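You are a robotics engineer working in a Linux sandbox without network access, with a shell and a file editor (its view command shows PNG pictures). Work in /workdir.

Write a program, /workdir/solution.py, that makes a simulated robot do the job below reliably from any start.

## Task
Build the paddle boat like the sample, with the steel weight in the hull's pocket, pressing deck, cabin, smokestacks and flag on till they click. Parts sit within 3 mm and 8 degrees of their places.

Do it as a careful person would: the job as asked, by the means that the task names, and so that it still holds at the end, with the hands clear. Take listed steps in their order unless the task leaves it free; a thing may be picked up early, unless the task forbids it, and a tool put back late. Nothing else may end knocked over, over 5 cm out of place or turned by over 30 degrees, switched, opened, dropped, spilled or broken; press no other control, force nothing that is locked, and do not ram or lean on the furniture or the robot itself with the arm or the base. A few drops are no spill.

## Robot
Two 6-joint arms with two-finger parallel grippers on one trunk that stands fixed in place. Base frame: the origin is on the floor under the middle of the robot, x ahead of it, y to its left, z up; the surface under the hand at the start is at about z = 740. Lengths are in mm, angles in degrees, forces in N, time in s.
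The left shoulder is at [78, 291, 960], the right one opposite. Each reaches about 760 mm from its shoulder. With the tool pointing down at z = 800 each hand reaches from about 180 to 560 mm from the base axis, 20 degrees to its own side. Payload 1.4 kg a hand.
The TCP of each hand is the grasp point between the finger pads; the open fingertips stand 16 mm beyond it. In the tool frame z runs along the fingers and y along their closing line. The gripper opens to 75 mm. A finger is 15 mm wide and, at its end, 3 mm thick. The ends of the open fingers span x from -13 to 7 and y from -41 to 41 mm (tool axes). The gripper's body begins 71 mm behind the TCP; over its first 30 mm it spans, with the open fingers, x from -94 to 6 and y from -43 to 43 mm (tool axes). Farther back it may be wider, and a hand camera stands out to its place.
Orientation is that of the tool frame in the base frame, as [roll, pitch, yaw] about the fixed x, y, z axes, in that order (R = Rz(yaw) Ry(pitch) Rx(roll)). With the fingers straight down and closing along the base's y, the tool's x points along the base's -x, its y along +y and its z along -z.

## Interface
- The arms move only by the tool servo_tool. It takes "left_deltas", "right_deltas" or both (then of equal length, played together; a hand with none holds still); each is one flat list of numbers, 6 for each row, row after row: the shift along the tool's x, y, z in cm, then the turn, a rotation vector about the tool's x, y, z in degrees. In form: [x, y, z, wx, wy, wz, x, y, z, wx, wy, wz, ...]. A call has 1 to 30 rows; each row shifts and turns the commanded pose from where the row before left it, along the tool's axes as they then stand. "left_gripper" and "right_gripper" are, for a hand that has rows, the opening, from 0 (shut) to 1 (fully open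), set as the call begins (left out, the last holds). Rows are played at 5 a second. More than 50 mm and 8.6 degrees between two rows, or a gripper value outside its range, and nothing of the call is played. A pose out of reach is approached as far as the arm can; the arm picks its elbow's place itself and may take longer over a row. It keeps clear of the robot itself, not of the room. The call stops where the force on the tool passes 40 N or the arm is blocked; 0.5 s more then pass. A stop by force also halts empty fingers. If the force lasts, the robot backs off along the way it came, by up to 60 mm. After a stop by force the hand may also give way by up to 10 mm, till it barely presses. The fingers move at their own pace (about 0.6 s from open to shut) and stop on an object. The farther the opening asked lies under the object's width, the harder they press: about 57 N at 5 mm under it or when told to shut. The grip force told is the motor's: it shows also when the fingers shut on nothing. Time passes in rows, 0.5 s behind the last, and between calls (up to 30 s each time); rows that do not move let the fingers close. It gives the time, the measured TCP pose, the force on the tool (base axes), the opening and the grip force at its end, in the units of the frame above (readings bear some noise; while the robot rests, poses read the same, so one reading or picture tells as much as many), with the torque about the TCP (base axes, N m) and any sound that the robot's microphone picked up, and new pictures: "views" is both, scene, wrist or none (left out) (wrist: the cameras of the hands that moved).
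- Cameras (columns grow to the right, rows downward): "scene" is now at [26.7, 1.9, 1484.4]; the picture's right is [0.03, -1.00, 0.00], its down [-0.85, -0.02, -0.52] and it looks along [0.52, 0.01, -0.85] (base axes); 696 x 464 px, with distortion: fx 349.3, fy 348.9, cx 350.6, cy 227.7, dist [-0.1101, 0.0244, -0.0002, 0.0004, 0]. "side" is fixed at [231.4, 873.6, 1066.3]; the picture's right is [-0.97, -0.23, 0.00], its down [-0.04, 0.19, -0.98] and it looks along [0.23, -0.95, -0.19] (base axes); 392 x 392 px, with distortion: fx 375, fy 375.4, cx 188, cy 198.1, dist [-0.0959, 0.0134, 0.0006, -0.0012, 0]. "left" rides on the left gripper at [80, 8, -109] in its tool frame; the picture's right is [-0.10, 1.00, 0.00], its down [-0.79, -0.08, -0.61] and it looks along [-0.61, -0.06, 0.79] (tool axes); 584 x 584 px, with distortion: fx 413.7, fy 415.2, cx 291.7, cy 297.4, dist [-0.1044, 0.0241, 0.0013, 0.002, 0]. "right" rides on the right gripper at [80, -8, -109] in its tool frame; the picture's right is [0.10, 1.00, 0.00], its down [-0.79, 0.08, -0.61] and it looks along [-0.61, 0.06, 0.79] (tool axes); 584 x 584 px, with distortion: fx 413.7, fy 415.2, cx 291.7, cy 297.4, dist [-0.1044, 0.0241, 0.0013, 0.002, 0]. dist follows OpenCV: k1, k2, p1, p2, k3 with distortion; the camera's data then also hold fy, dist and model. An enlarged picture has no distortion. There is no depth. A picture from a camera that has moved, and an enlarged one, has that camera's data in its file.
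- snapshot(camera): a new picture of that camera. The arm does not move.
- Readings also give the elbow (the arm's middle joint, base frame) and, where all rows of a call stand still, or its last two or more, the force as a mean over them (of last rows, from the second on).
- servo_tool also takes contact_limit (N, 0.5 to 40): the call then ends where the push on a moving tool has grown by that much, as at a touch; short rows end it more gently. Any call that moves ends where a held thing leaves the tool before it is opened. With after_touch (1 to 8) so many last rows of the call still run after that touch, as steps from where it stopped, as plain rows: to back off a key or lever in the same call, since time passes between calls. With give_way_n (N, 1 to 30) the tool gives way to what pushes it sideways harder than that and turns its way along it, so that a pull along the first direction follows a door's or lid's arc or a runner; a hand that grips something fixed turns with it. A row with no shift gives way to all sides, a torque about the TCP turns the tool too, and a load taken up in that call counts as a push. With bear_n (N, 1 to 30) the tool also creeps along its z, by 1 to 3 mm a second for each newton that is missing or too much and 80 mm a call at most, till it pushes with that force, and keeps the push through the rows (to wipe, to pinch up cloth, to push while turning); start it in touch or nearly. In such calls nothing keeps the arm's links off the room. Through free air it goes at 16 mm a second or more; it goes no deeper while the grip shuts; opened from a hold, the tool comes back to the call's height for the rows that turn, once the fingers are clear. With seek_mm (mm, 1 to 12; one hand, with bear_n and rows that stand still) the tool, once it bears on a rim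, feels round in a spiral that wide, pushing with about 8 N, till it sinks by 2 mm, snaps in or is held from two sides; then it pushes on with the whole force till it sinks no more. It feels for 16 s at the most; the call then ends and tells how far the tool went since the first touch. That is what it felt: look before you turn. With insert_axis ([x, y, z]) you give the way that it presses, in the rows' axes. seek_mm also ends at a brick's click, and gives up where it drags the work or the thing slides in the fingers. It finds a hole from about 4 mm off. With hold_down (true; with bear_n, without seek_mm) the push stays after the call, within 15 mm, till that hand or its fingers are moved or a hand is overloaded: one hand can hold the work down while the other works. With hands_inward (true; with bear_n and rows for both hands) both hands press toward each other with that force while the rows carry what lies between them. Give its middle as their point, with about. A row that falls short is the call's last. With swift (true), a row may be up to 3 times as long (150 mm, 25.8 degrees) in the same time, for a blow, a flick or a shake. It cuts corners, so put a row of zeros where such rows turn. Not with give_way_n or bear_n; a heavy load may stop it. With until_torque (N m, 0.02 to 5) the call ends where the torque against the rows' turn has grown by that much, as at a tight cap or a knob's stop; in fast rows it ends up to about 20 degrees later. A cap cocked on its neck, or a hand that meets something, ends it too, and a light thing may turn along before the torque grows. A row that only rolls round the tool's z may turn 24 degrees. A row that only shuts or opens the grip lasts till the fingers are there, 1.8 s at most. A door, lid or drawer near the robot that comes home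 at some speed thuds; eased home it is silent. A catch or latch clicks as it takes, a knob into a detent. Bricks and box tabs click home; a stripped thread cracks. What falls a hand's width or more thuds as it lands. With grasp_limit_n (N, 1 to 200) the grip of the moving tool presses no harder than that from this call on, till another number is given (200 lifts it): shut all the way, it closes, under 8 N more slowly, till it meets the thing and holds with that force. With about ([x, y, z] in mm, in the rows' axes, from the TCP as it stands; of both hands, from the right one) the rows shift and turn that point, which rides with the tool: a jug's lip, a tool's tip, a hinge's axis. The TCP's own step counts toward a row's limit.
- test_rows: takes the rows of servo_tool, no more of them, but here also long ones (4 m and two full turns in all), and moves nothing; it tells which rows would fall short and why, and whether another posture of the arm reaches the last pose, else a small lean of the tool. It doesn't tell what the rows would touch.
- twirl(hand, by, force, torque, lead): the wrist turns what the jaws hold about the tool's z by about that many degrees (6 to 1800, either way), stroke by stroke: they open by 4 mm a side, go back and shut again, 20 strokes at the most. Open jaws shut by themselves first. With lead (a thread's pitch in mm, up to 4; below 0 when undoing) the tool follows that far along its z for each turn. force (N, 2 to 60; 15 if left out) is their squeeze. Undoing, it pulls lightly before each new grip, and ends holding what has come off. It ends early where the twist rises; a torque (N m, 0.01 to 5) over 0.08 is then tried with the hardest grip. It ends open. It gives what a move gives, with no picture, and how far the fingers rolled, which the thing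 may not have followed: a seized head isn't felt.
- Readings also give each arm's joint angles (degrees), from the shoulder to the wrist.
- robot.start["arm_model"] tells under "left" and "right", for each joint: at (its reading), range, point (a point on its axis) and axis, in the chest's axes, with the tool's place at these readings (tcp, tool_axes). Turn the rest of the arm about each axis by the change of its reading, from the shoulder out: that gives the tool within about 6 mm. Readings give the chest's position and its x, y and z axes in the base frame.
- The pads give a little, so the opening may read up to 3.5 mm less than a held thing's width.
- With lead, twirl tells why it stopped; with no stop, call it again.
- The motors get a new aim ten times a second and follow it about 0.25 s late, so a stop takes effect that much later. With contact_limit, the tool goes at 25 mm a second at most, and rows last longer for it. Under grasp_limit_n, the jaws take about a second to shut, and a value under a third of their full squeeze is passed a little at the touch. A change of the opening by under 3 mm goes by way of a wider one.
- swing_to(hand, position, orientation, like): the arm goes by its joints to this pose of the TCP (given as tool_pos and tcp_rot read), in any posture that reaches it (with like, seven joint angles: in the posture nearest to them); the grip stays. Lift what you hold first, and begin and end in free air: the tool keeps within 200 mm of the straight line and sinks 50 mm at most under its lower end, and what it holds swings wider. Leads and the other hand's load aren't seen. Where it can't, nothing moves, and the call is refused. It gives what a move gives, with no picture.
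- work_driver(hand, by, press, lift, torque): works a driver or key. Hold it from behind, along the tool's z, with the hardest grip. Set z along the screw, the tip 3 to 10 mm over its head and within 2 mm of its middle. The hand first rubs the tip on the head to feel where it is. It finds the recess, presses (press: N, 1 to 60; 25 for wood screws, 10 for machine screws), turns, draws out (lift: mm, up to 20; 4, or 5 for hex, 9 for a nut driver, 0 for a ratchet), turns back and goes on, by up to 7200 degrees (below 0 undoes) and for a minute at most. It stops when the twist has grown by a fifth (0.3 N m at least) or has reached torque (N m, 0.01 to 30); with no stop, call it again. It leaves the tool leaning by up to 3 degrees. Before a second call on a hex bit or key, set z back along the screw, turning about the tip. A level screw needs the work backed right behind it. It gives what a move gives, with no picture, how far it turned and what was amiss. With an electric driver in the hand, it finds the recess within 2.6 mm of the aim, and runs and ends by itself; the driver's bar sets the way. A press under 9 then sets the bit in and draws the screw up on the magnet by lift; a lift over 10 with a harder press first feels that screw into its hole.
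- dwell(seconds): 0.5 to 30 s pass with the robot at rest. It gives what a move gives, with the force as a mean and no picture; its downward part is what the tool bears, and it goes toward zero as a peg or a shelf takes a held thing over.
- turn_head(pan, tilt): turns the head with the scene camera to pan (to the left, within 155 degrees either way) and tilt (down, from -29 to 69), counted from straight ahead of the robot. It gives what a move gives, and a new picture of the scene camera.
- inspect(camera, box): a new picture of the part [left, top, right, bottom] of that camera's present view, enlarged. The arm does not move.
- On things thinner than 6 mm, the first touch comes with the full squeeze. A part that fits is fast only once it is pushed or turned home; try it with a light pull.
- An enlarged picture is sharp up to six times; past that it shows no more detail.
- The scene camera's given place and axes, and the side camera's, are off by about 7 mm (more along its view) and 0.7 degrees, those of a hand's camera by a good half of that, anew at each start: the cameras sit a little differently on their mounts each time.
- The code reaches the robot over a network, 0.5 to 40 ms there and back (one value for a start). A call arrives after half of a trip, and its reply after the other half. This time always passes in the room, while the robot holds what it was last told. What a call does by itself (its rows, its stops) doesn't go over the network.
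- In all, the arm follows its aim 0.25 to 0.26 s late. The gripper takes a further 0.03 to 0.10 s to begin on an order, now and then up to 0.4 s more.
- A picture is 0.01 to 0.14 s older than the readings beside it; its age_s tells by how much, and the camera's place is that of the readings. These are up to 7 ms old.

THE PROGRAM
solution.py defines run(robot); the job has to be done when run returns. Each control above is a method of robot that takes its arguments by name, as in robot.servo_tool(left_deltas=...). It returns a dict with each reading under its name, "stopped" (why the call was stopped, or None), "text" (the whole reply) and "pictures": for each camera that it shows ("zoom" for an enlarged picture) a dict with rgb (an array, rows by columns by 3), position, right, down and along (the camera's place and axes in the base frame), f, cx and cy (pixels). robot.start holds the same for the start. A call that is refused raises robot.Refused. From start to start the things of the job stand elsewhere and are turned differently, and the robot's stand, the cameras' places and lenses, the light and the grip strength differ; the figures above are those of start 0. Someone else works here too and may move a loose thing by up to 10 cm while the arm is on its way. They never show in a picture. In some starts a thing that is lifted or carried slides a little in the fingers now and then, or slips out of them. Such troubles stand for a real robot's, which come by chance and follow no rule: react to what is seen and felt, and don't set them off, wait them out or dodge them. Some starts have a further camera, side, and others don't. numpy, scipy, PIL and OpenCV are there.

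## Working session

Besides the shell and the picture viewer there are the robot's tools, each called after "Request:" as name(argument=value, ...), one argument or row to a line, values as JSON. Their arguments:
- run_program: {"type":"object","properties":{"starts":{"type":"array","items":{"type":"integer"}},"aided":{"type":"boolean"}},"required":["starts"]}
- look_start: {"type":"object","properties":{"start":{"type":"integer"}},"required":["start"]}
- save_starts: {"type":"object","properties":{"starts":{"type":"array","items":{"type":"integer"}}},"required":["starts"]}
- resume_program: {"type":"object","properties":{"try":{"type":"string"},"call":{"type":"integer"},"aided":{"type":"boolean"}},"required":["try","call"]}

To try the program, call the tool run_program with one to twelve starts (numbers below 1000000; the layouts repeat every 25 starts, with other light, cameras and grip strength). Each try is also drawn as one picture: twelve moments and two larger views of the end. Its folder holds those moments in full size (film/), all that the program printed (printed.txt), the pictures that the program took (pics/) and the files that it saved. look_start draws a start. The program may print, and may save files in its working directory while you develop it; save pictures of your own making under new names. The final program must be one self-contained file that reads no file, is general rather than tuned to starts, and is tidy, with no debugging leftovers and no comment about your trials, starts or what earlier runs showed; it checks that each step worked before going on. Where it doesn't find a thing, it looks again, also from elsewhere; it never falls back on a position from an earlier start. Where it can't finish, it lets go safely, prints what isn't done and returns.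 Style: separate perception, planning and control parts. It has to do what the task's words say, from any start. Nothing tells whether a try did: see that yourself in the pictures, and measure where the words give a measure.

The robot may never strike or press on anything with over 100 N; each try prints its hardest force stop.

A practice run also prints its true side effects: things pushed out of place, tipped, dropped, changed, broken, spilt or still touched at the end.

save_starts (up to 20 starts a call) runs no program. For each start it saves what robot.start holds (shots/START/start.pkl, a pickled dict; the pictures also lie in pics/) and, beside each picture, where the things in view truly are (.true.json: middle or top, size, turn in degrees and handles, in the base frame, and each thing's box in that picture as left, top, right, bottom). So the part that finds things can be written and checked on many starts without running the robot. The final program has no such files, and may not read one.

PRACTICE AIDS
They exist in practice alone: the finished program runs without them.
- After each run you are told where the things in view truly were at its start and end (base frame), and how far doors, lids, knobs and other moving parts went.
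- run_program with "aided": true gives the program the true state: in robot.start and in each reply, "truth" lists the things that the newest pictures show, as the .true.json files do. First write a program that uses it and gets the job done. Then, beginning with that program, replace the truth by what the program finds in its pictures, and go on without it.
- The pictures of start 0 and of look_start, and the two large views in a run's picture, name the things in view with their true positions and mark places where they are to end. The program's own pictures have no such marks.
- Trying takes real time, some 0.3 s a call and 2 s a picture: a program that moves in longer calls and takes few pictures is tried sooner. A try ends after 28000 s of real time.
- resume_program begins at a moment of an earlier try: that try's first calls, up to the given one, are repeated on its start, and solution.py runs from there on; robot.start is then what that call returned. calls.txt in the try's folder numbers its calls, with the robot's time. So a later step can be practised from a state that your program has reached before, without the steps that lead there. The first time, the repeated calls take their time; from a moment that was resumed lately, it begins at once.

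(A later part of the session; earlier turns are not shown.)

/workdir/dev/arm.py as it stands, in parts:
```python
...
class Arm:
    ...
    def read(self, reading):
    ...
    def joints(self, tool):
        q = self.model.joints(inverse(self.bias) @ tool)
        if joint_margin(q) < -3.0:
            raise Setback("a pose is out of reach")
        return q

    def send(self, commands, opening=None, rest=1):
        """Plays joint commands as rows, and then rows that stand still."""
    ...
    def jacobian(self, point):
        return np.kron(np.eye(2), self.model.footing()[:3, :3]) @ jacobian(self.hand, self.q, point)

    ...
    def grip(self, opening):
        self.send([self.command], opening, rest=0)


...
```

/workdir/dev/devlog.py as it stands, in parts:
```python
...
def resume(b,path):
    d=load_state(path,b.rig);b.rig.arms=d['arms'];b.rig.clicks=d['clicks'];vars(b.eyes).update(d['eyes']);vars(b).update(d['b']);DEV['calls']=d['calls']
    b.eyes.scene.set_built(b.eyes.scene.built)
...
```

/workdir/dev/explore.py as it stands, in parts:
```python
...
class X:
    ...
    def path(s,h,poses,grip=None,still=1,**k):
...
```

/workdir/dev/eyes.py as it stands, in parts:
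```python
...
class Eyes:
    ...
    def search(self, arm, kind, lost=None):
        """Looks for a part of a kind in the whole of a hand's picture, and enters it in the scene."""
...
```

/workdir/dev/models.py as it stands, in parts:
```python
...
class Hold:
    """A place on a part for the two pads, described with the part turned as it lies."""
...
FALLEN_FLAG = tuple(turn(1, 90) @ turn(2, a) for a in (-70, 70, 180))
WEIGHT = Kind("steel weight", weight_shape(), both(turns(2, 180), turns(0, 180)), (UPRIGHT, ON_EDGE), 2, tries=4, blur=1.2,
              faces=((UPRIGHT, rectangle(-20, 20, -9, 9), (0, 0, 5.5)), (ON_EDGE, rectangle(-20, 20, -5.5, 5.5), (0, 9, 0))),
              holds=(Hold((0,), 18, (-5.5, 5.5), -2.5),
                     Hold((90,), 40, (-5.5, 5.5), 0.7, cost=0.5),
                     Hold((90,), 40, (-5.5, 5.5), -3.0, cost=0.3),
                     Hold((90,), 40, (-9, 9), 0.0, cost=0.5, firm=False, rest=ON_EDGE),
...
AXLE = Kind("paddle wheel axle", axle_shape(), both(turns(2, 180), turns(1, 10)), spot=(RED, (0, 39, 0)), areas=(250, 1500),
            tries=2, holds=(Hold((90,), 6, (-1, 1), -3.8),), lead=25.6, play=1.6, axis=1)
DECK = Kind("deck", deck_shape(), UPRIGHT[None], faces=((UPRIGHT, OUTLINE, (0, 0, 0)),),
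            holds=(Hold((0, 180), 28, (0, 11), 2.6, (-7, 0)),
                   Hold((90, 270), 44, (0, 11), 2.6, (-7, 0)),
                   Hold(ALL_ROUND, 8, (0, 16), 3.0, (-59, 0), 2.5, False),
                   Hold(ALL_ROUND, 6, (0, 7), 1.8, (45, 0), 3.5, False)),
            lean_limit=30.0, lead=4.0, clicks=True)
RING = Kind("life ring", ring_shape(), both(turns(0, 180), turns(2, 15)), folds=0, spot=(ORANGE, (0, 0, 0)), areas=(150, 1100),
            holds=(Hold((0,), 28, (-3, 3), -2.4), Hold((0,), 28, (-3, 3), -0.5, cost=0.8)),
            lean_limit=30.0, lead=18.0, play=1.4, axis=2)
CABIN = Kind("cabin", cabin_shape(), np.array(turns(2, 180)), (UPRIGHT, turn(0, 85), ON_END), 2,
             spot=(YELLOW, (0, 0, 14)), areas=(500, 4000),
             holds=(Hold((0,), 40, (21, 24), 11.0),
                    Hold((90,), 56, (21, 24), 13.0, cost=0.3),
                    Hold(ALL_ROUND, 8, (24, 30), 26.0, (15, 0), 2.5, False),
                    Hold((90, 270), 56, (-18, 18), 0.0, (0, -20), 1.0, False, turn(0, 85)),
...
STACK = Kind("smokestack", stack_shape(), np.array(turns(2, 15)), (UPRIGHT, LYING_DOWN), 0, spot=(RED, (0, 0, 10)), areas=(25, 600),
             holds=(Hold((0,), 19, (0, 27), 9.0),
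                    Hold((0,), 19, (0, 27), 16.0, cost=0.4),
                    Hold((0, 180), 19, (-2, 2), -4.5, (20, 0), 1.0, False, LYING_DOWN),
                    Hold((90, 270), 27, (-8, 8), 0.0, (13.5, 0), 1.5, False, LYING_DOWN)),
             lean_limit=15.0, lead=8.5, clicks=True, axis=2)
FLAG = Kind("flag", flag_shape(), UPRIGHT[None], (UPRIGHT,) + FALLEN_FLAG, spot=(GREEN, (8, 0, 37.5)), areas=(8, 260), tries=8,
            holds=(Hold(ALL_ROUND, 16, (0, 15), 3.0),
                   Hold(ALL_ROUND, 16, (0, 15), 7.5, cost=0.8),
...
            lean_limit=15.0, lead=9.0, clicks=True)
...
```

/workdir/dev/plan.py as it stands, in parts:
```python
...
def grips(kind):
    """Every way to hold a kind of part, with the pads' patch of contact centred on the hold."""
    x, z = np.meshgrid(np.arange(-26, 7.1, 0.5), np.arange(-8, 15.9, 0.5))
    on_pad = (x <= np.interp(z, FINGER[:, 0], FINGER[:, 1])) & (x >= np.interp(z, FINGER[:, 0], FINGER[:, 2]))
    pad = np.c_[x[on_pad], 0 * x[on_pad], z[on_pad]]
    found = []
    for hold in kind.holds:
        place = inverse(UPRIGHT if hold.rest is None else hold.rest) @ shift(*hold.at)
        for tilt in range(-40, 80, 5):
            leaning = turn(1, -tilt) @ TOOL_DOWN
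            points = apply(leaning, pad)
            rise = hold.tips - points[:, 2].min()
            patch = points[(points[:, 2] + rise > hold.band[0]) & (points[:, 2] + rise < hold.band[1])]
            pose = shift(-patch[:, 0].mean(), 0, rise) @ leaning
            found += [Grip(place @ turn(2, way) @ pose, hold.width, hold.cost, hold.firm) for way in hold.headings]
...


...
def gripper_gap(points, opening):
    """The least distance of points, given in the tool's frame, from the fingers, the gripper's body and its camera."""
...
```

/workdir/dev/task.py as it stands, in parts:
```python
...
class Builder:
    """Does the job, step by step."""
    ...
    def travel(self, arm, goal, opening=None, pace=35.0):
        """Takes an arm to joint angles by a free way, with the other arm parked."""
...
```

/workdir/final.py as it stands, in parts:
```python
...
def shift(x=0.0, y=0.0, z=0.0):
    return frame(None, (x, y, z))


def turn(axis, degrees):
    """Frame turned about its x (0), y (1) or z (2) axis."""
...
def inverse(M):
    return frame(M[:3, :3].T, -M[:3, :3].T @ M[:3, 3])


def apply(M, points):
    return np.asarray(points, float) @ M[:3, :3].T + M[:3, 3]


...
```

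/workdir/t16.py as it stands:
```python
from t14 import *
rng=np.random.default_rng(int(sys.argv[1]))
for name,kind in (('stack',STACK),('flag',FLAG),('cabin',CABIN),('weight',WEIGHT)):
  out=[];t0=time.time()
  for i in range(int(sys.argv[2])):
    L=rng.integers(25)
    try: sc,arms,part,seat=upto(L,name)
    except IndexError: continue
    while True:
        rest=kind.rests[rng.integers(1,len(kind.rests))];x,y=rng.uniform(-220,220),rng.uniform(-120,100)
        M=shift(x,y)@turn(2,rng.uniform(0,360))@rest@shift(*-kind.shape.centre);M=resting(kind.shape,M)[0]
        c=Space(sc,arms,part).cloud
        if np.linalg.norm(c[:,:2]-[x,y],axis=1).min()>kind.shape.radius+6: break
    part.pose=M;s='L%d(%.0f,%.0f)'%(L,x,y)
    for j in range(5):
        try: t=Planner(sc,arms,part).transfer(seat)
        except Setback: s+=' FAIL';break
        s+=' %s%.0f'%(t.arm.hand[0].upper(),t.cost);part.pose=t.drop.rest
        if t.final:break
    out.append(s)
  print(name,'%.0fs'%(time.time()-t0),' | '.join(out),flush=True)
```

```bash
cd /workdir; sed -n '/PLAN steel/,/RESULT steel/p' runs/018_start55/log.txt | grep -v -e camera -e "sight" | cut -c1-150 | head -130
```

```text
 23    49 PLAN steel weight right 1.21 final True w 18 42.00 34.00 [-121.2  -92.5    5.5] tilt [14.9 15. ]
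 28    58     nudge [ 1.4 -1.1 -1.  -0.1 -0.3 -0.2] [ 0.4  0.7 -0.3 -0.6  0.6  0.6]
 29    59     nudged [ 0.  0.  0. 49.  0.  0.] [ -4.  11. -80. 118.  -3.  -9.]
 29    59     nudge [ 1.  -0.7 -3.2  0.2  0.  -0.1] [ 0.1  0.1  0.7 -0.4  0.2  0.3]
 30    60     nudged [ 0. 38.  0.  0.  0.  0.] [-5. 39.  1.  2. -0. -0.]
 30    60     nudge [-0.   0.1 -0.   0.5  0.3 -0.1] [ 0.1  0.5  0.2 -0.2  0.1  0.1]
 30    60   settle 2 [-0.   0.1 -0.   0.5  0.3 -0.1]
 31    61 gripped 17.20 18
 35    68     nudge [ 0.4  0.6  4.4  0.5  0.6 -0. ] [ 0.2  0.1  0.9 -0.8  0.1  0.3]
 36    69     nudged [  0. -56.   0.   0.  17. -43.] [ -9.  -8.  -6.  15.  13. -69.]
 36    69     nudge [-0.1  0.2  4.3  0.3  0.7 -0.5] [ 0.1 -1.2  0.3 -0.4  0.3 -0.1]
 37    70     nudged [  0. -47.   0.   0.   0.   0.] [ -1.   1. -52.  46.  -3.  10.]
 37    70     nudge [-0.   0.1  2.   0.5  0.9 -0.5] [ 0.1 -1.6  0.6 -0.6  0.1 -0.1]
 38    71     nudged [  0. -24.   0.   0.   0.   0.] [  4.  -9. -18.  13.   7.  -1.]
 38    71     nudge [-0.1 -0.1  0.7  0.5  0.9 -0.5] [-0.  -1.8  0.4 -0.3 -0.  -0. ]
 39    72     nudged [ 0.  0.  0.  0.  0. 27.] [ -2.   6. -13.  -2.  -7.  40.]
 39    72     nudge [ 0.2 -0.3  0.1  0.5  0.9 -0.2] [ 0.  -0.6  0.2 -0.1  0.1  0.2]
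 40    73     nudged [ 0.  0.  0.  0.  0. 32.] [ 2.  4. -6. 23. -1. 29.]
 40    73     nudge [-0.2  0.5  0.   0.8  1.   0.1] [-0.  -0.2  0.1 -0.3  0.   0.3]
 41    74     nudged [  0.   0.   0.   0.   0. -69.] [ -1.   4. -64.  67.  -2. -60.]
 41    74     nudge [-0.4  0.5 -2.3  0.9  1.2 -0.4] [ 0.  -0.1  0.7 -0.7  0.  -0.5]
 42    74     nudged [  0.  26.   0. -24.   0.  35.] [  4.  33.   2. -68.   3.  34.]
 42    74     nudge [ 1.1 -1.6  0.3  0.5  0.8 -0.2] [-0.   0.5  0.2 -0.3 -0.   0.3]
 43    75     nudged [ 0.  0.  0. 49.  0.  0.] [  1.   3. -17. 110.   1.   0.]
 43    75     nudge [-1.2  1.8  0.1  1.3  1.4 -0.2] [-0.   0.1  0.2 -0.4 -0.   0.1]
 44    76     nudged [  0.   0.   0. -55.   0.   0.] [ -5.  15. -45.  -4.  -2.  -3.]
 44    76     nudge [-0.2  0.3 -0.6  1.1  1.3 -0.2] [ 0.  -0.1  0.5 -1.   0.   0.1]
 45    77     nudged [  0.   0.   0.   0.   0. -39.] [ -2.   0. -10.  29.   0. -18.]
 45    77     nudge [-0.6  0.8 -1.   1.3  1.4 -0.2] [ 0.  -0.   0.3 -0.6 -0.  -0.6]
 45    77   settle 10 [-0.6  0.8 -1.   1.3  1.4 -0.2]
 46    77 lined 5.74 [-0.7  0.5 -0.7  1.3  1.4  0.3]
 46    77     nudge [-0.7  0.5 -0.7  1.3  1.4  0.3] [ 0.  -0.   0.3 -0.6 -0.  -0.6]
 47    78     nudged [  0.   0.   0. -29.   0.  37.] [  1.  10. -38. -36.   0.  37.]
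 47    78     nudge [ 0.9 -1.7 -1.6  0.9  1.1  0.5] [ 0.  -0.1  0.5 -0.5 -0.   0.3]
 48    79     nudged [ 0. 16.  0. 48.  0.  0.] [ 2. 35. -7. 89. -0. -1.]
 48    79     nudge [-1.1  1.3  1.1  1.6  1.6  0.5] [-0.   0.4  0.2 -0.2  0.   0.1]
 49    80     nudged [  0. -19.   0. -44.   0.   0.] [ -3.  -2. -70.   1.  -1.   1.]
 49    80     nudge [ 0.5 -1.  -1.9  1.3  1.4  0.5] [ 0.  -0.9  0.8 -0.9  0.   0. ]
 50    81     nudged [ 0. 22.  0. 24.  0.  0.] [ 0. 40.  7. 56. -2. -1.]
 50    81     nudge [-1.1  1.3  1.5  1.8  1.7  0.5] [ 0.   0.4  0.2 -0.1  0.   0. ]
 51    82     nudged [  0. -24.   0. -44.   0.   0.] [ -2.  -4. -30. -29.   2.   1.]
 51    82     nudge [ 0.1 -0.5  0.3  1.5  1.5  0.5] [ 0.  -0.9  0.4 -0.6 -0.  -0. ]
 52    83     nudged [ 0.  0.  0.  0.  0. 36.] [  1.   2. -49.  61.   0.  23.]
 52    83     nudge [-0.2  0.1 -1.8  1.8  1.7  0.7] [-0.  -0.3  0.6 -0.8 -0.   0.4]
 53    84     nudged [  0.  22.   0.   0.   0. -40.] [ -1.  60. -29.  21.   1. -21.]
 53    84     nudge [-0.1 -0.   1.8  1.8  1.7  0.6] [ 0.   0.2  0.5 -0.5 -0.  -0.6]
 54    85     nudged [  0. -28.   0.   0.   0. -15.] [  5. -10. -21.  28.   7. -12.]
 54    85     nudge [-0.4  0.2  0.7  1.9  1.9  0.5] [-0.  -0.9  0.4 -0.4 -0.1 -0.6]
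 55    86     nudged [  0.   0.   0.   0. -29. -62.] [  3.   2.   2.  21. -28. -70.]
 55    86     nudge [-0.6  0.7  0.8  2.   1.9 -0.2] [-0.  -0.3  0.1 -0.3 -0.3 -0.5]
 56    87     nudged [  0.   0.   0. -27.   0.   0.] [ -4.   8. -20. -30.   0.  -2.]
 56    87     nudge [ 0.4 -0.8  0.2  1.8  1.7 -0.2] [ 0.  -0.2  0.2 -0.4 -0.1 -0.1]
 56    87   settle 10 [ 0.4 -0.8  0.2  1.8  1.7 -0.2]
 57    87 lined 5.04 [ 0.7 -0.8 -0.   1.8  1.6  0.1]
 57    87     nudge [ 0.7 -0.8 -0.   1.8  1.6  0.1] [ 0.  -0.2  0.2 -0.4 -0.1 -0.1]
 58    88     nudged [  0.   0.   0.  32.   0. -25.] [-15.   1. -30. 101.   1. -26.]
 58    88     nudge [-1.   1.6 -1.3  2.4  2.  -0.1] [ 0.2 -0.1  0.4 -0.5 -0.  -0.4]
 59    89     nudged [  0.  15.   0. -49.   0.   0.] [  8.  32.   0. -12.   0.   7.]
 59    89     nudge [-0.9  1.4  1.5  2.3  2.  -0.1] [-0.   0.4  0.1 -0.9 -0.  -0.2]
 60    90     nudged [  0. -23.   0. -39.   0.   0.] [  0.  -6. -35. -23.  -3.  -8.]
 60    90     nudge [ 0.5 -0.6 -0.   2.   1.8 -0.2] [-0.  -0.8  0.4 -1.   0.   0. ]
 61    91     nudged [ 0.  0.  0. 22.  0.  0.] [-4. -0.  2. 53. -0.  8.]
 61    91     nudge [-0.7  1.1 -0.   2.4  2.  -0.2] [ 0.  -0.3  0.1 -0.1  0.  -0.1]
 62    92     nudged [  0.   0.   0. -37.   0.   0.] [ 0.  4. -5. -5. -0.  1.]
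 62    92     nudge [-0.6  1.  -0.2  2.4  2.  -0.2] [ 0.  -0.1  0.1 -0.8  0.  -0. ]
 63    93     nudged [  0.   0.   0. -29.   0.   0.] [ 10.   9. -95. -46.  -0.  -1.]
 63    93     nudge [ 2.6 -3.7 -3.7  1.6  1.5 -0.2] [-0.1 -0.1  1.  -0.6  0.   0. ]
 64    94     nudged [  0.  37.   0. 108.   0.   0.] [ -3.  62. -36. 163.  -3.  -1.]
 64    94     nudge [-0.6  1.1 -0.   2.8  2.3 -0.2] [-0.   0.3  0.7 -0.4  0.   0. ]
 65    95     nudged [  0.   0.   0. -33.   0. -24.] [  2.  10. -12. -13.   3. -18.]
 65    95     nudge [-0.1  0.4  0.3  2.6  2.2 -0.3] [-0.  -0.   0.3 -0.7 -0.  -0.4]
 66    96     nudged [  0.   0.   0.   0.   0. -45.] [  0.  -0. -29.  41.  -3. -60.]
 66    96     nudge [-0.4  0.3 -0.9  2.7  2.3 -0.8] [-0.  -0.   0.4 -0.6  0.  -0.3]
 67    96     nudged [  0.   0.   0. -26.   0.  61.] [-12.   9. -19.  -9.  -6.  31.]
 67    96     nudge [ 0.3 -0.1 -1.   2.6  2.2 -0.7] [ 0.1 -0.1  0.3 -0.8  0.1  0.6]
 67    96   settle 10 [ 0.3 -0.1 -1.   2.6  2.2 -0.7]
 68    96 lined 6.05 [ 0.3 -0.2 -1.   2.6  2.2 -0.5]
 68    96     nudge [ 0.3 -0.2 -1.   2.6  2.2 -0.5] [ 0.1 -0.1  0.3 -0.8  0.1  0.6]
 69    98     nudged [ 0. 12.  0.  0.  0. 23.] [ 12.  21. -10.   9.   6.  19.]
 69    98     nudge [ 0.5 -0.2  0.3  2.6  2.1 -0.3] [-0.1  0.4  0.2 -0.3 -0.   0.6]
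 70    99     nudged [ 0.  0.  0.  0. 21. 44.] [ 5.  6. -2. 11. 22. 70.]
 70    99     nudge [-0.1  0.4  0.7  2.8  2.3  0.4] [-0.1  0.1  0.1 -0.2  0.2  0.4]
 71   100     nudged [  0.   0.   0.   0.   0. -69.] [ -7.   0. -29.  32.  -7. -68.]
 71   100     nudge [-0.3  0.2 -0.6  2.8  2.4 -0.1] [ 0.1  0.   0.3 -0.4  0.1 -0.4]
 72   100     nudged [  0.   0.   0.   0.   0. -29.] [ 7.  2. -9. -1. -1. -1.]
 72   100     nudge [-0.1 -0.1 -0.8  2.8  2.4 -0.1] [-0.1 -0.   0.2 -0.1  0.1 -0.7]
 73   102     nudged [0. 9. 0. 0. 0. 0.] [  3.  59. -32.  29.   5.   1.]
 73   102     nudge [-0.   0.2  2.7  2.9  2.5 -0.1] [-0.   0.1  0.4 -0.3 -0.  -0.2]
 74   102     nudged [  0. -38.   0.   0.   0. -23.] [  -0.   11. -139.   80.    3.  -10.]
 74   102     nudge [ 0.9 -1.3 -2.3  3.   2.5 -0.2] [-0.  -1.2  1.5 -0.9 -0.  -0.5]
 75   103     nudged [ 0. 25.  0. 34.  0.  0.] [ 1. 38. 11. 72. -1. -1.]
 75   103     nudge [-1.1  1.7  1.1  3.6  3.  -0.3] [-0.   0.4  0.3 -0.2  0.  -0.1]
 76   104     nudged [  0. -20.   0. -53.   0.   0.] [-11.  10. -90.  21.  -6.   0.]
 76   104     nudge [ 0.2 -0.2 -1.7  3.4  2.8 -0.3] [ 0.1 -1.   1.  -1.2  0.1 -0. ]
 77   105     nudged [ 0. 19.  0.  0.  0. 30.] [  7.  12.  -0. -13.   8.  29.]
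 77   105     nudge [ 0.4 -0.3 -0.7  3.4  2.8 -0.1] [-0.   0.6  0.3 -0.2 -0.1  0.3]
 78   106     nudged [ 0.  0.  0.  0.  0. 28.] [  2.  28. -60.  60.  -8.  23.]
 78   106     nudge [ 0.3  0.  -0.9  3.6  2.9  0.1] [-0.  -0.1  0.7 -0.7  0.1  0.4]
 78   106   settle 10 [ 0.3  0.  -0.9  3.6  2.9  0.1]
 79   106 lined 5.48 [-0.1  0.3 -0.5  3.6  3.  -0.1]
 79   106     nudge [-0.1  0.3 -0.5  3.6  3.  -0.1] [-0.  -0.1  0.7 -0.7  0.1  0.4]
 80   107     nudged [  0.   0.   0.   0.   0. -51.] [ -7.   1. -31.  48.   0. -70.]
 80   107     nudge [-0.7  0.7 -1.8  3.8  3.2 -0.6] [ 0.1 -0.   0.5 -0.7  0.  -0.2]
 81   108     nudged [  0.  20.   0. -35.   0.  56.] [  6.  50.  -9. -49.  -3.  48.]
 81   108     nudge [ 0.5 -0.8  2.1  3.4  2.9 -0.3] [-0.   0.2  0.2 -0.6  0.   0.4]
 82   109     nudged [  0. -31.   0.  24.   0.  13.] [  3.   9. -91. 109.   2.  39.]
 82   109     nudge [-0.2  0.6 -1.1  4.   3.2  0.1] [-0.  -1.1  1.  -0.7 -0.   0.1]
 83   110     nudged [  0.  12.   0.   0.   0. -85.] [  0.  68. -72.  67.   0. -50.]
 83   110     nudge [-0.5  0.8  1.5  4.2  3.4 -0.2] [-0.  -0.   1.  -0.9 -0.  -0.7]
 84   111     nudged [  0. -25.   0. -28.   0.   0.] [ -4.   6. -64.  -5.   1.  -1.]
 84   111     nudge [ 0.9 -1.2 -0.6  3.9  3.2 -0.3] [ 0.  -1.   0.9 -1.1 -0.  -0.2]
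 85   112     nudged [ 0.  0.  0. 35.  0.  0.] [  3.   4. -73. 120.   2.   2.]
 85   112     nudge [-0.6  0.9 -3.6  4.6  3.7 -0.3] [-0.  -0.3  1.  -0.6 -0.  -0.1]
 86   113     nudged [  0.  39.   0. -32.   0.   0.] [ -2.  12.  10. -82.  -3.  -1.]
 86   113     nudge [ 1.2 -1.7 -2.2  4.   3.3 -0.3] [ 0.   0.8  0.2 -0.1  0.  -0. ]
 87   114     nudged [ 0. 23.  0. 51.  0.  0.] [-0. 69. -1. 70. -1.  2.]
 87   114     nudge [-0.5  0.8  3.5  4.5  3.6 -0.3] [ 0.   0.4  0.1  0.   0.  -0. ]
 88   115     nudged [  0. -47.   0. -28.   0.   0.] [-19.   2. -89.  30.  -1.  -9.]
 88   115     nudge [ 0.5 -0.7  0.   4.4  3.6 -0.3] [ 0.2 -1.2  0.9 -1.1  0.   0.1]
 89   116     nudged [ 0.  0.  0. 17.  0.  0.] [ 10.   2. -39.  91.   0.  -0.]
 89   116     nudge [-1.   1.5 -1.6  5.   4.  -0.3] [-0.  -0.4  0.7 -0.5  0.   0. ]
 89   116   settle 10 [-1.   1.5 -1.6  5.   4.  -0.3]
 90   116 lined 6.64 [-0.7  1.1 -1.6  4.9  3.9 -0.1]
 90   116     nudge [-0.7  1.1 -1.6  4.9  3.9 -0.1] [-0.  -0.4  0.7 -0.5  0.   0. ]
 91   117     nudged [  0.  18.   0. -38.   0.   0.] [ -1.  28.  10. -39.   0.  -0.]
 91   117     nudge [-0.   0.1  1.1  4.7  3.7 -0.1] [-0.   0.4  0.1 -0.5 -0.   0. ]
 92   118     nudged [  0. -20.   0.   0.   0. -25.] [   3.   20. -100.   59.    1.  -31.]
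 92   118     nudge [ 0.6 -0.9 -1.4  4.7  3.8 -0.4] [-0.  -1.1  1.  -0.8 -0.  -0.3]
 93   119     nudged [ 0. 16.  0. 18.  0. 34.] [ 7. 11. -0. 29.  0. 30.]
 93   119     nudge [-0.2  0.3 -0.6  5.   3.9 -0.3] [-0.1  0.6  0.3  0.1 -0.   0.3]
```

```bash
cd /workdir; python - <<'E'
s=open('dev/models.py').read()
s=s.replace("*(Hold((0, 180), 4, (-1, 1), -4.0, (23, 0), 1.0, False, rest) for rest in FALLEN_FLAG)),","*(Hold((0, 180), 16, (-2, 2), -4.0, (x, 0), 1.0, False, rest) for rest in FALLEN_FLAG for x in (9, 13))),")
open('dev/models.py','w').write(s)
s=open('dev/plan.py').read()
s=s.replace('''for way in hold.headings]
    return found
''','''for way in hold.headings]
    return [grip for grip in found if gripper_gap(apply(inverse(grip.pose), kind.shape.skin), grip.width + 3.0) > 0.6]
''')
open('dev/plan.py','w').write(s)
E
python - <<'E'
import sys;sys.path.insert(0,'/workdir/dev')
from plan import *
for k in (WEIGHT,STACK,FLAG,DECK,CABIN,RING,AXLE):
    t=time.time();G=grips(k);print(k.name,len(G),'of',sum(24*len(h.headings) for h in k.holds),'%.1fs'%(time.time()-t),len(k.shape.skin))
E
sed -i "s/^for name,kind in .*/for name,kind in [x for x in (('stack',STACK),('flag',FLAG),('cabin',CABIN),('weight',WEIGHT)) if x[0] in sys.argv[3]]:/" t16.py
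(timeout 280 python t16.py 1 6 flag > /tmp/p1.txt 2>&1 &); timeout 280 python t16.py 2 6 flag; sleep 10; cat /tmp/p1.txt
cat > solution.py <<'E'
import sys;sys.path.insert(0,'/workdir/dev')
from task import *
def run(robot):
    b=Builder(robot);resume(b,'/workdir/runs/018_start55/c023.pkl')
    np.set_printoptions(precision=2)
    orig=b.rig.call;last={}
    def call(c,**k):
        r=orig(c,**k);last['r']=r;return r
    b.rig.call=call
    a=b.rig.arms['right']
    def show(tag,before):
        r=last['r'];W=np.r_[np.array(r['right_contact_force'])/1000*180/np.pi,r['right_torque']]
        tau=jacobian('right',a.q,(0,0,0)).T@W
        log(tag,'dq',a.q-before,'lag',a.command-a.q,'wlag',-tau/STIFFNESS)
    b.travel(a,a.joints(shift(-19,0,50)@turn(2,120)@turn(1,-15)@TOOL_DOWN));show('there',a.q)
    for j in (2,3,1):
        for d in [0]+[.25]*7+[-.25]*12+[.25]*5:
            c=a.command.copy();c[j]+=d;q=a.q;a.send([c]);show('j%d %+.2f'%(j+1,d),q)
E
```

```text
steel weight 120 of 120 0.0s 652
smokestack 144 of 144 0.1s 596
flag 759 of 1440 0.3s 517
deck 1205 of 1248 0.6s 6697
cabin 714 of 720 0.2s 2792
life ring 48 of 48 0.1s 776
paddle wheel axle 14 of 24 0.1s 3060
flag 39s L20(101,-79) R3 R0 | L15(-138,-44) R2 R3 R1 | L17(121,-50) R4 R7 | L5(85,-96) R3 R0 | L23(159,-24) R3 R1 | L11(145,-10) R3 R1
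```

Request:
resume_program(
  try="018_start55",
  call=23,
)

```text
start 55: the program ran to its end; ended at 124 s after 76 calls; force stops 0; side effects: none; picture: runs/019_start55/film.png
truly, at the start (base frame, mm): steel weight middle [383.0, 78.0, 757.0], turned -111.0 degrees; paddle wheel axle middle [455.0, 319.0, 769.0], turned -118.0 degrees; orange life ring middle [344.0, -87.0, 757.0], turned 146.0 degrees; white deck middle [551.0, 151.0, 764.0], turned 108.0 degrees; yellow cabin middle [571.0, -1.0, 768.0], turned -4.0 degrees; red smokestack middle [373.0, 17.0, 765.0], turned 120.0 degrees; red smokestack middle [456.0, -311.0, 765.0], turned 64.0 degrees; green flag middle [334.0, -210.0, 775.0], turned -174.0 degrees; red pennant middle [370.0, 395.0, 782.0], turned -90.0 degrees; red pennant middle [370.0, 458.0, 782.0], turned -90.0 degrees; purple pail middle [372.0, 532.0, 766.0], turned -90.0 degrees; yellow hopper middle [440.0, 398.0, 773.0], turned -90.0 degrees; green sieve middle [432.0, 493.0, 760.0], turned -90.0 degrees; sample mill middle [543.0, 439.0, 878.0], turned -90.0 degrees; blue hull middle [475.0, -44.0, 766.0], turned -90.0 degrees; boat work board middle [468.0, -50.0, 750.0], turned -90.0 degrees
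truly, at the end (base frame, mm): steel weight middle [383.0, 78.0, 757.0], turned -111.0 degrees; paddle wheel axle middle [455.0, 319.0, 769.0], turned -118.0 degrees; orange life ring middle [344.0, -87.0, 757.0], turned 146.0 degrees; white deck middle [551.0, 151.0, 764.0], turned 108.0 degrees; yellow cabin middle [571.0, -1.0, 768.0], turned -4.0 degrees; red smokestack middle [373.0, 17.0, 765.0], turned 120.0 degrees; red smokestack middle [456.0, -311.0, 765.0], turned 64.0 degrees; green flag middle [334.0, -210.0, 775.0], turned -174.0 degrees; blue hull middle [475.0, -43.0, 766.0], turned -90.0 degrees; boat work board middle [468.0, -50.0, 750.0], turned -90.0 degrees; sample boat middle [545.0, -293.0, 793.0], turned -90.0 degrees; red pennant middle [370.0, 395.0, 782.0], turned -90.0 degrees; yellow hopper middle [440.0, 398.0, 773.0], turned -90.0 degrees; sample mill middle [543.0, 439.0, 878.0], turned -90.0 degrees; red pennant middle [370.0, 458.0, 782.0], turned -90.0 degrees
```

```bash
cd /workdir; cat /tmp/p1.txt; python - <<'E'
import re
for l in open('runs/019_start55/log.txt'):
    m=re.findall(r'\[(.*?)\]',l)
    if len(m)==3:
        a,b,c=[[float(x) for x in v.split()] for v in m]
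        print(l.split('dq')[0][9:].ljust(10),'dq %5.2f %5.2f %5.2f | lag %5.2f %5.2f %5.2f | w %5.2f %5.2f %5.2f'%(*a[1:4],*b[1:4],*c[1:4]))
E
```

```text
flag 50s L11(198,-88) R3 R1 | L6(-208,46) L3 R1 | L13(127,-53) R1 R3 R0 | L8(110,-58) L3 L2 | L2(-149,93) FAIL | L6(184,-111) R3 R1
 there     dq  0.00  0.00  0.00 | lag  0.40  0.27 -0.96 | w -0.51 -1.36 -9.52
 j3 +0.00  dq  0.00 -0.00 -0.00 | lag  0.40  0.27 -0.96 | w -0.65 -1.51 -10.14
 j3 +0.25  dq -0.02  0.08 -0.42 | lag  0.42  0.43 -0.54 | w  0.20 -0.10 -1.87
 j3 +0.25  dq  0.02  0.12 -0.37 | lag  0.41  0.56 -0.17 | w  0.09 -0.31 -3.04
 j3 +0.25  dq  0.03  0.05 -0.00 | lag  0.38  0.76 -0.16 | w  0.21  0.01 -0.78
 j3 +0.25  dq  0.05  0.14  0.11 | lag  0.33  0.88 -0.28 | w -0.36 -0.74 -4.62
 j3 +0.25  dq -0.01  0.60  0.01 | lag  0.34  0.53 -0.28 | w  0.51  0.37  0.94
 j3 +0.25  dq  0.02  0.32 -0.10 | lag  0.32  0.46 -0.18 | w  0.28  0.62  3.88
 j3 +0.25  dq  0.00  0.01 -0.00 | lag  0.32  0.71 -0.18 | w  0.14  0.18  0.90
 j3 -0.25  dq  0.01 -0.00  0.09 | lag  0.31  0.46 -0.27 | w -0.56 -1.11 -6.84
 j3 -0.25  dq  0.09 -0.19  0.11 | lag  0.22  0.41 -0.38 | w -0.81 -1.39 -8.20
 j3 -0.25  dq  0.02 -0.29  0.12 | lag  0.20  0.44 -0.50 | w -0.03 -0.47 -3.94
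 j3 -0.25  dq  0.00 -0.11  0.09 | lag  0.20  0.30 -0.60 | w -0.67 -1.33 -8.26
 j3 -0.25  dq  0.07 -0.31 -0.11 | lag  0.13  0.36 -0.48 | w  0.02  0.00 -0.12
 j3 -0.25  dq -0.00 -0.11  0.09 | lag  0.13  0.23 -0.57 | w -0.70 -1.51 -9.79
 j3 -0.25  dq -0.00 -0.38  0.01 | lag  0.13  0.36 -0.59 | w -0.27 -0.84 -5.93
 j3 -0.25  dq -0.00 -0.51  0.09 | lag  0.13  0.62 -0.68 | w -0.69 -1.45 -9.25
 j3 -0.25  dq -0.00 -0.01 -0.00 | lag  0.13  0.38 -0.68 | w -1.00 -1.37 -7.43
 j3 -0.25  dq -0.01 -0.11 -0.13 | lag  0.14  0.24 -0.55 | w  0.19 -0.03 -1.07
 j3 -0.25  dq  0.04 -0.47  0.22 | lag  0.10  0.46 -0.77 | w -0.98 -1.59 -9.43
 j3 -0.25  dq -0.00 -0.01 -0.20 | lag  0.11  0.22 -0.57 | w -0.12 -0.36 -2.68
 j3 +0.25  dq -0.03  0.09 -0.19 | lag  0.13  0.38 -0.38 | w  0.12  0.11  0.33
 j3 +0.25  dq -0.02  0.28 -0.12 | lag  0.15  0.35 -0.25 | w  0.93  1.33  7.25
 j3 +0.25  dq  0.05 -0.05  0.32 | lag  0.11  0.65 -0.57 | w -0.02 -0.47 -3.83
 j3 +0.25  dq -0.02  0.09 -0.09 | lag  0.12  0.82 -0.48 | w  0.59  0.77  4.02
 j3 +0.25  dq -0.01  0.27 -0.03 | lag  0.14  0.80 -0.44 | w  0.84  0.75  2.83
 j4 +0.00  dq -0.00  0.00  0.00 | lag  0.14  0.80 -0.45 | w  0.61  0.70  3.40
 j4 +0.25  dq  0.01  0.13  0.03 | lag  0.12  0.67 -0.23 | w -0.03 -0.12 -0.66
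 j4 +0.25  dq -0.01  0.09  0.00 | lag  0.14  0.57  0.02 | w  0.41  0.57  3.09
 j4 +0.25  dq  0.05  0.34  0.41 | lag  0.09  0.24 -0.14 | w -0.57 -1.36 -8.90
 j4 +0.25  dq -0.06  0.15 -0.04 | lag  0.14  0.09  0.15 | w  0.56  0.95  5.64
 j4 +0.25  dq  0.04 -0.06  0.55 | lag  0.10  0.15 -0.15 | w -0.33 -0.76 -4.94
 j4 +0.25  dq -0.01 -0.01 -0.02 | lag  0.12  0.16  0.12 | w -0.43 -0.57 -2.90
 j4 +0.25  dq  0.01 -0.08  0.63 | lag  0.11  0.24 -0.26 | w -0.17 -0.61 -4.35
 j4 -0.25  dq -0.01 -0.72  0.27 | lag  0.12  0.96 -0.78 | w  0.69  1.27  7.66
 j4 -0.25  dq  0.08 -0.01  0.01 | lag  0.04  0.97 -1.04 | w -0.39 -1.22 -8.71
 j4 -0.25  dq -0.02 -0.00 -0.19 | lag  0.06  0.98 -1.10 | w  0.02 -0.23 -2.18
 j4 -0.25  dq  0.00 -0.00 -0.10 | lag  0.06  0.98 -1.24 | w  0.28 -0.04 -1.76
 j4 -0.25  dq -0.03  0.14 -0.70 | lag  0.09  0.84 -0.79 | w  0.41  0.55  2.78
 j4 -0.25  dq -0.00  0.20 -0.30 | lag  0.09  0.64 -0.75 | w -0.13 -0.12 -0.41
 j4 -0.25  dq  0.05 -0.03 -0.01 | lag  0.04  0.67 -0.99 | w -0.35 -0.71 -4.65
 j4 -0.25  dq  0.02 -0.00 -0.31 | lag  0.02  0.67 -0.92 | w -0.80 -1.91 -12.83
 j4 -0.25  dq -0.00 -0.18  0.04 | lag  0.02  0.85 -1.21 | w -0.67 -1.51 -10.02
 j4 -0.25  dq -0.09  0.38 -1.24 | lag  0.11  0.47 -0.22 | w  0.60  0.92  5.09
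 j4 -0.25  dq  0.06 -0.02  0.02 | lag  0.05  0.49 -0.49 | w -0.15 -0.71 -5.30
 j4 -0.25  dq  0.02 -0.08 -0.00 | lag  0.03  0.57 -0.73 | w -0.51 -0.73 -4.12
 j4 +0.25  dq -0.03  0.08 -0.12 | lag  0.06  0.49 -0.37 | w -0.08 -0.37 -2.73
 j4 +0.25  dq -0.00  0.11  0.33 | lag  0.06  0.38 -0.45 | w -0.17 -0.56 -3.93
 j4 +0.25  dq -0.01 -0.00  0.00 | lag  0.07  0.38 -0.20 | w -0.05 -0.10 -0.63
 j4 +0.25  dq  0.03  0.01  0.48 | lag  0.03  0.38 -0.43 | w -0.67 -0.89 -4.61
 j4 +0.25  dq -0.01 -0.00  0.00 | lag  0.04  0.38 -0.18 | w -0.06  0.05  0.79
 j2 +0.00  dq  0.00  0.00  0.00 | lag  0.04  0.38 -0.18 | w  0.42  0.35  1.31
 j2 +0.25  dq  0.01 -0.30  0.60 | lag  0.28  0.67 -0.78 | w  0.28  0.15  0.11
 j2 +0.25  dq  0.01  0.01 -0.11 | lag  0.52  0.67 -0.67 | w  0.25  0.18  0.33
 j2 +0.25  dq  0.02  0.12 -0.17 | lag  0.75  0.55 -0.50 | w  0.94  0.76  2.24
 j2 +0.25  dq  0.20  0.18 -0.13 | lag  0.80  0.37 -0.36 | w -0.05 -0.45 -3.56
 j2 +0.25  dq  0.09  0.31 -0.29 | lag  0.96  0.05 -0.08 | w  0.77  0.56  1.29
 j2 +0.25  dq  0.39 -0.42  0.39 | lag  0.82  0.47 -0.47 | w -0.61 -1.54 -10.28
 j2 +0.25  dq -0.00  0.00  0.00 | lag  1.07  0.47 -0.47 | w  0.37 -0.15 -2.82
 j2 -0.25  dq  0.00 -0.00 -0.00 | lag  0.82  0.47 -0.47 | w -0.39 -1.19 -8.35
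 j2 -0.25  dq -0.01 -0.00  0.00 | lag  0.58  0.48 -0.47 | w  0.17 -0.26 -2.84
 j2 -0.25  dq  0.01 -0.09  0.10 | lag  0.31  0.57 -0.57 | w -0.03 -0.57 -4.55
 j2 -0.25  dq -0.09  0.22 -0.27 | lag  0.16  0.35 -0.30 | w  0.85  1.00  4.69
 j2 -0.25  dq -0.01 -0.03  0.07 | lag -0.08  0.38 -0.37 | w  0.16  0.19  1.03
 j2 -0.25  dq -0.01 -0.01  0.10 | lag -0.33  0.38 -0.47 | w -0.80 -1.16 -6.40
 j2 -0.25  dq -0.02  0.01 -0.18 | lag -0.56  0.37 -0.29 | w  0.56  1.20  7.63
 j2 -0.25  dq -0.02 -0.03  0.07 | lag -0.79  0.40 -0.36 | w  0.28  0.70  4.87
 j2 -0.25  dq -0.05  0.03  0.01 | lag -0.99  0.37 -0.37 | w -0.32 -0.07  0.87
 j2 -0.25  dq -0.14 -0.02 -0.01 | lag -1.10  0.39 -0.36 | w  0.08  0.59  4.68
 j2 -0.25  dq -0.36  0.12 -0.19 | lag -0.99  0.27 -0.17 | w  0.82  1.59 10.06
 j2 -0.25  dq -0.09  0.01 -0.00 | lag -1.15  0.26 -0.17 | w -0.17  0.34  3.66
 j2 +0.25  dq -0.05  0.09 -0.07 | lag -0.85  0.17 -0.09 | w  0.34  1.28  9.33
 j2 +0.25  dq  0.00  0.38 -0.14 | lag -0.60 -0.21  0.04 | w -0.46 -0.38 -1.16
 j2 +0.25  dq -0.06  0.12 -0.19 | lag -0.29 -0.33  0.23 | w  0.66  1.22  7.38
 j2 +0.25  dq  0.05 -0.03  0.39 | lag -0.09 -0.30 -0.16 | w -0.22 -0.07  0.26
 j2 +0.25  dq  0.01  0.01 -0.10 | lag  0.16 -0.31 -0.06 | w  0.16  0.39  2.48
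```

```bash
cd /workdir; cat > st1.py <<'E'
import re,glob,sys,numpy as np
np.set_printoptions(precision=0,suppress=True,linewidth=200)
for f in sorted(sum((glob.glob('runs/%s*/log.txt'%p) for p in sys.argv[1:]),[])):
    cur=None;rows=[]
    def flush():
        if len(rows)>3:
            S,D=np.array(rows).transpose(1,0,2);un=np.where(S==0,D,np.nan);er=np.where(S!=0,D-S,np.nan)
            with np.errstate(all='ignore'):
                import warnings;warnings.simplefilter('ignore')
                print(f.split('/')[1],cur,len(rows),'idle mean',np.nanmean(un,0),'sd',np.nanstd(un,0),'driven err rms',np.sqrt(np.nanmean(er**2,0)))
    for l in open(f):
        if 'PLAN' in l: flush();rows=[];m=re.search(r'PLAN (.*?) (left|right).*tilt (.*)',l);cur=m[1][-5:]+' '+m[2][0]+m[3]
        if 'nudged' in l: rows.append([[float(x) for x in v.split()] for v in re.findall(r'\[(.*?)\]',l)])
    flush()
E
python st1.py 017 018 | cut -c1-200
```

```text
018_start33 eight l[15. 15.] 10 idle mean [ -3.   4. -12.  16.  -0.  -3.] sd [ 4.  9. 33. 30.  2.  0.] driven err rms [nan 36. nan 40. 19. 12.]
018_start33  axle l[28.7 20. ] 601 idle mean [ -6. -11. -46.  26.  19.  -4.] sd [ 8.  7. 30. 36. 17.  9.] driven err rms [34. 28. nan 78. 34. 22.]
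018_start33  axle l[21.9 20. ] 11 idle mean [ -1.  nan  14. -25.   2.  -4.] sd [ 6. nan 14. 23.  6.  8.] driven err rms [nan 66. nan 38.  1. 24.]
018_start33  axle l[40. 40.] 12 idle mean [ 1. -1. 13. nan  1. -4.] sd [ 7.  1. 12. nan  5. 10.] driven err rms [nan 42. nan 44.  9. 21.]
018_start54 eight l[34.9 35. ] 60 idle mean [-2.  1. 13.  4.  1.  1.] sd [ 4.  9. 57. 46.  3.  5.] driven err rms [nan 34. nan 37. 19. 15.]
018_start54 deck l[20. 20.] 6 idle mean [-4.  2. 67. 61.  5.  2.] sd [ 6.  0. 81.  0.  2.  6.] driven err rms [nan 45. nan 82. 23.  3.]
018_start55 eight r[14.9 15. ] 211 idle mean [  0.   5. -24.  24.  -0.  -0.] sd [ 5.  7. 30. 26.  3.  4.] driven err rms [nan 29. nan 39. 12. 13.]
018_start55 deck l[20.1 20. ] 6 idle mean [ -3.   4. -16.  nan   1.  -1.] sd [ 3.  4. 32. nan  1.  5.] driven err rms [nan 37. nan 51.  9. nan]
018_start55 cabin l[29.9 30. ] 6 idle mean [ 0. -4.  6. nan -1. -2.] sd [ 2.  6. 27. nan  6.  3.] driven err rms [nan 32. nan 41. 23. 10.]
018_start55 stack l[20. 20.] 4 idle mean [ 3. nan  6. nan  2.  7.] sd [ 3. nan 10. nan  4.  1.] driven err rms [nan 18. nan 33. 20. 15.]
018_start56 eight l[4.9 5. ] 16 idle mean [-3.  1. 12. -8. -1.  0.] sd [ 5.  3. 18. 20.  4.  5.] driven err rms [nan 24. nan 21. 13. 10.]
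018_start56 deck l[24.5 25. ] 8 idle mean [ 1. -2.  7. nan -3.  1.] sd [ 8.  3. 11. nan  4.  4.] driven err rms [nan 17. nan 36. 17.  1.]
018_start56 stack l[24.9 25. ] 9 idle mean [ 0. -3. 28. -7. -4. -0.] sd [ 4.  7. 20.  0.  7.  1.] driven err rms [nan 16. nan 42. nan  8.]
018_start56 flag r[15.1 15. ] 5 idle mean [ 0. nan -5.  0. -9.  8.] sd [ 5. nan 11.  6.  0.  2.] driven err rms [nan 27. nan 12. 12.  6.]
```

```bash
cd /workdir; cat > solution.py <<'E'
import sys;sys.path.insert(0,'/workdir/dev')
from task import *
def run(robot):
    b=Builder(robot);resume(b,'/workdir/runs/018_start55/c023.pkl')
    a=b.rig.arms['right'];rng=np.random.default_rng(0);rec=[]
    b.travel(a,a.joints(shift(-19,0,50)@turn(2,120)@turn(1,-15)@TOOL_DOWN));log('q',a.q)
    e1=np.eye(6)[0]
    for amp,n in ((0,0),(.15,4),(.15,10),(0,0)):
        a.send([a.q+e1*amp*(-1)**k for k in range(n)]+[a.q]);base=a.command.copy()
        for i in range(12):
            d=np.array([0,rng.uniform(-.5,.5),0,0,0,0]);c=base+d;q=a.q
            a.send([c+e1*amp*(-1)**k for k in range(n)]+[c])
            log('amp %.2f n %d d2 %5.2f'%(amp,n,d[1]),'dq',np.round((a.q-q)*100),'lag',np.round((a.command-a.q)*100),'F',a.force)
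E
```

```text
(no output)
```

Request:
resume_program(
  try="018_start55",
  call=23,
)

```text
start 55: the program ran to its end; ended at 139 s after 53 calls; force stops 0; side effects: none; picture: runs/020_start55/film.png
truly, at the start (base frame, mm): steel weight middle [383.0, 78.0, 757.0], turned -111.0 degrees; paddle wheel axle middle [455.0, 319.0, 769.0], turned -118.0 degrees; orange life ring middle [344.0, -87.0, 757.0], turned 146.0 degrees; white deck middle [551.0, 151.0, 764.0], turned 108.0 degrees; yellow cabin middle [571.0, -1.0, 768.0], turned -4.0 degrees; red smokestack middle [373.0, 17.0, 765.0], turned 120.0 degrees; red smokestack middle [456.0, -311.0, 765.0], turned 64.0 degrees; green flag middle [334.0, -210.0, 775.0], turned -174.0 degrees; red pennant middle [370.0, 395.0, 782.0], turned -90.0 degrees; red pennant middle [370.0, 458.0, 782.0], turned -90.0 degrees; purple pail middle [372.0, 532.0, 766.0], turned -90.0 degrees; yellow hopper middle [440.0, 398.0, 773.0], turned -90.0 degrees; green sieve middle [432.0, 493.0, 760.0], turned -90.0 degrees; sample mill middle [543.0, 439.0, 878.0], turned -90.0 degrees; blue hull middle [475.0, -44.0, 766.0], turned -90.0 degrees; boat work board middle [468.0, -50.0, 750.0], turned -90.0 degrees
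truly, at the end (base frame, mm): steel weight middle [383.0, 78.0, 757.0], turned -111.0 degrees; paddle wheel axle middle [455.0, 319.0, 769.0], turned -118.0 degrees; orange life ring middle [344.0, -87.0, 757.0], turned 146.0 degrees; white deck middle [551.0, 151.0, 764.0], turned 108.0 degrees; yellow cabin middle [571.0, -1.0, 768.0], turned -4.0 degrees; red smokestack middle [373.0, 17.0, 765.0], turned 120.0 degrees; red smokestack middle [456.0, -311.0, 765.0], turned 64.0 degrees; green flag middle [334.0, -210.0, 775.0], turned -174.0 degrees; blue hull middle [475.0, -44.0, 766.0], turned -90.0 degrees; boat work board middle [468.0, -50.0, 750.0], turned -90.0 degrees; sample boat middle [545.0, -293.0, 793.0], turned -90.0 degrees; red pennant middle [370.0, 395.0, 782.0], turned -90.0 degrees; yellow hopper middle [440.0, 398.0, 773.0], turned -90.0 degrees; sample mill middle [543.0, 439.0, 878.0], turned -90.0 degrees; red pennant middle [370.0, 458.0, 782.0], turned -90.0 degrees
```

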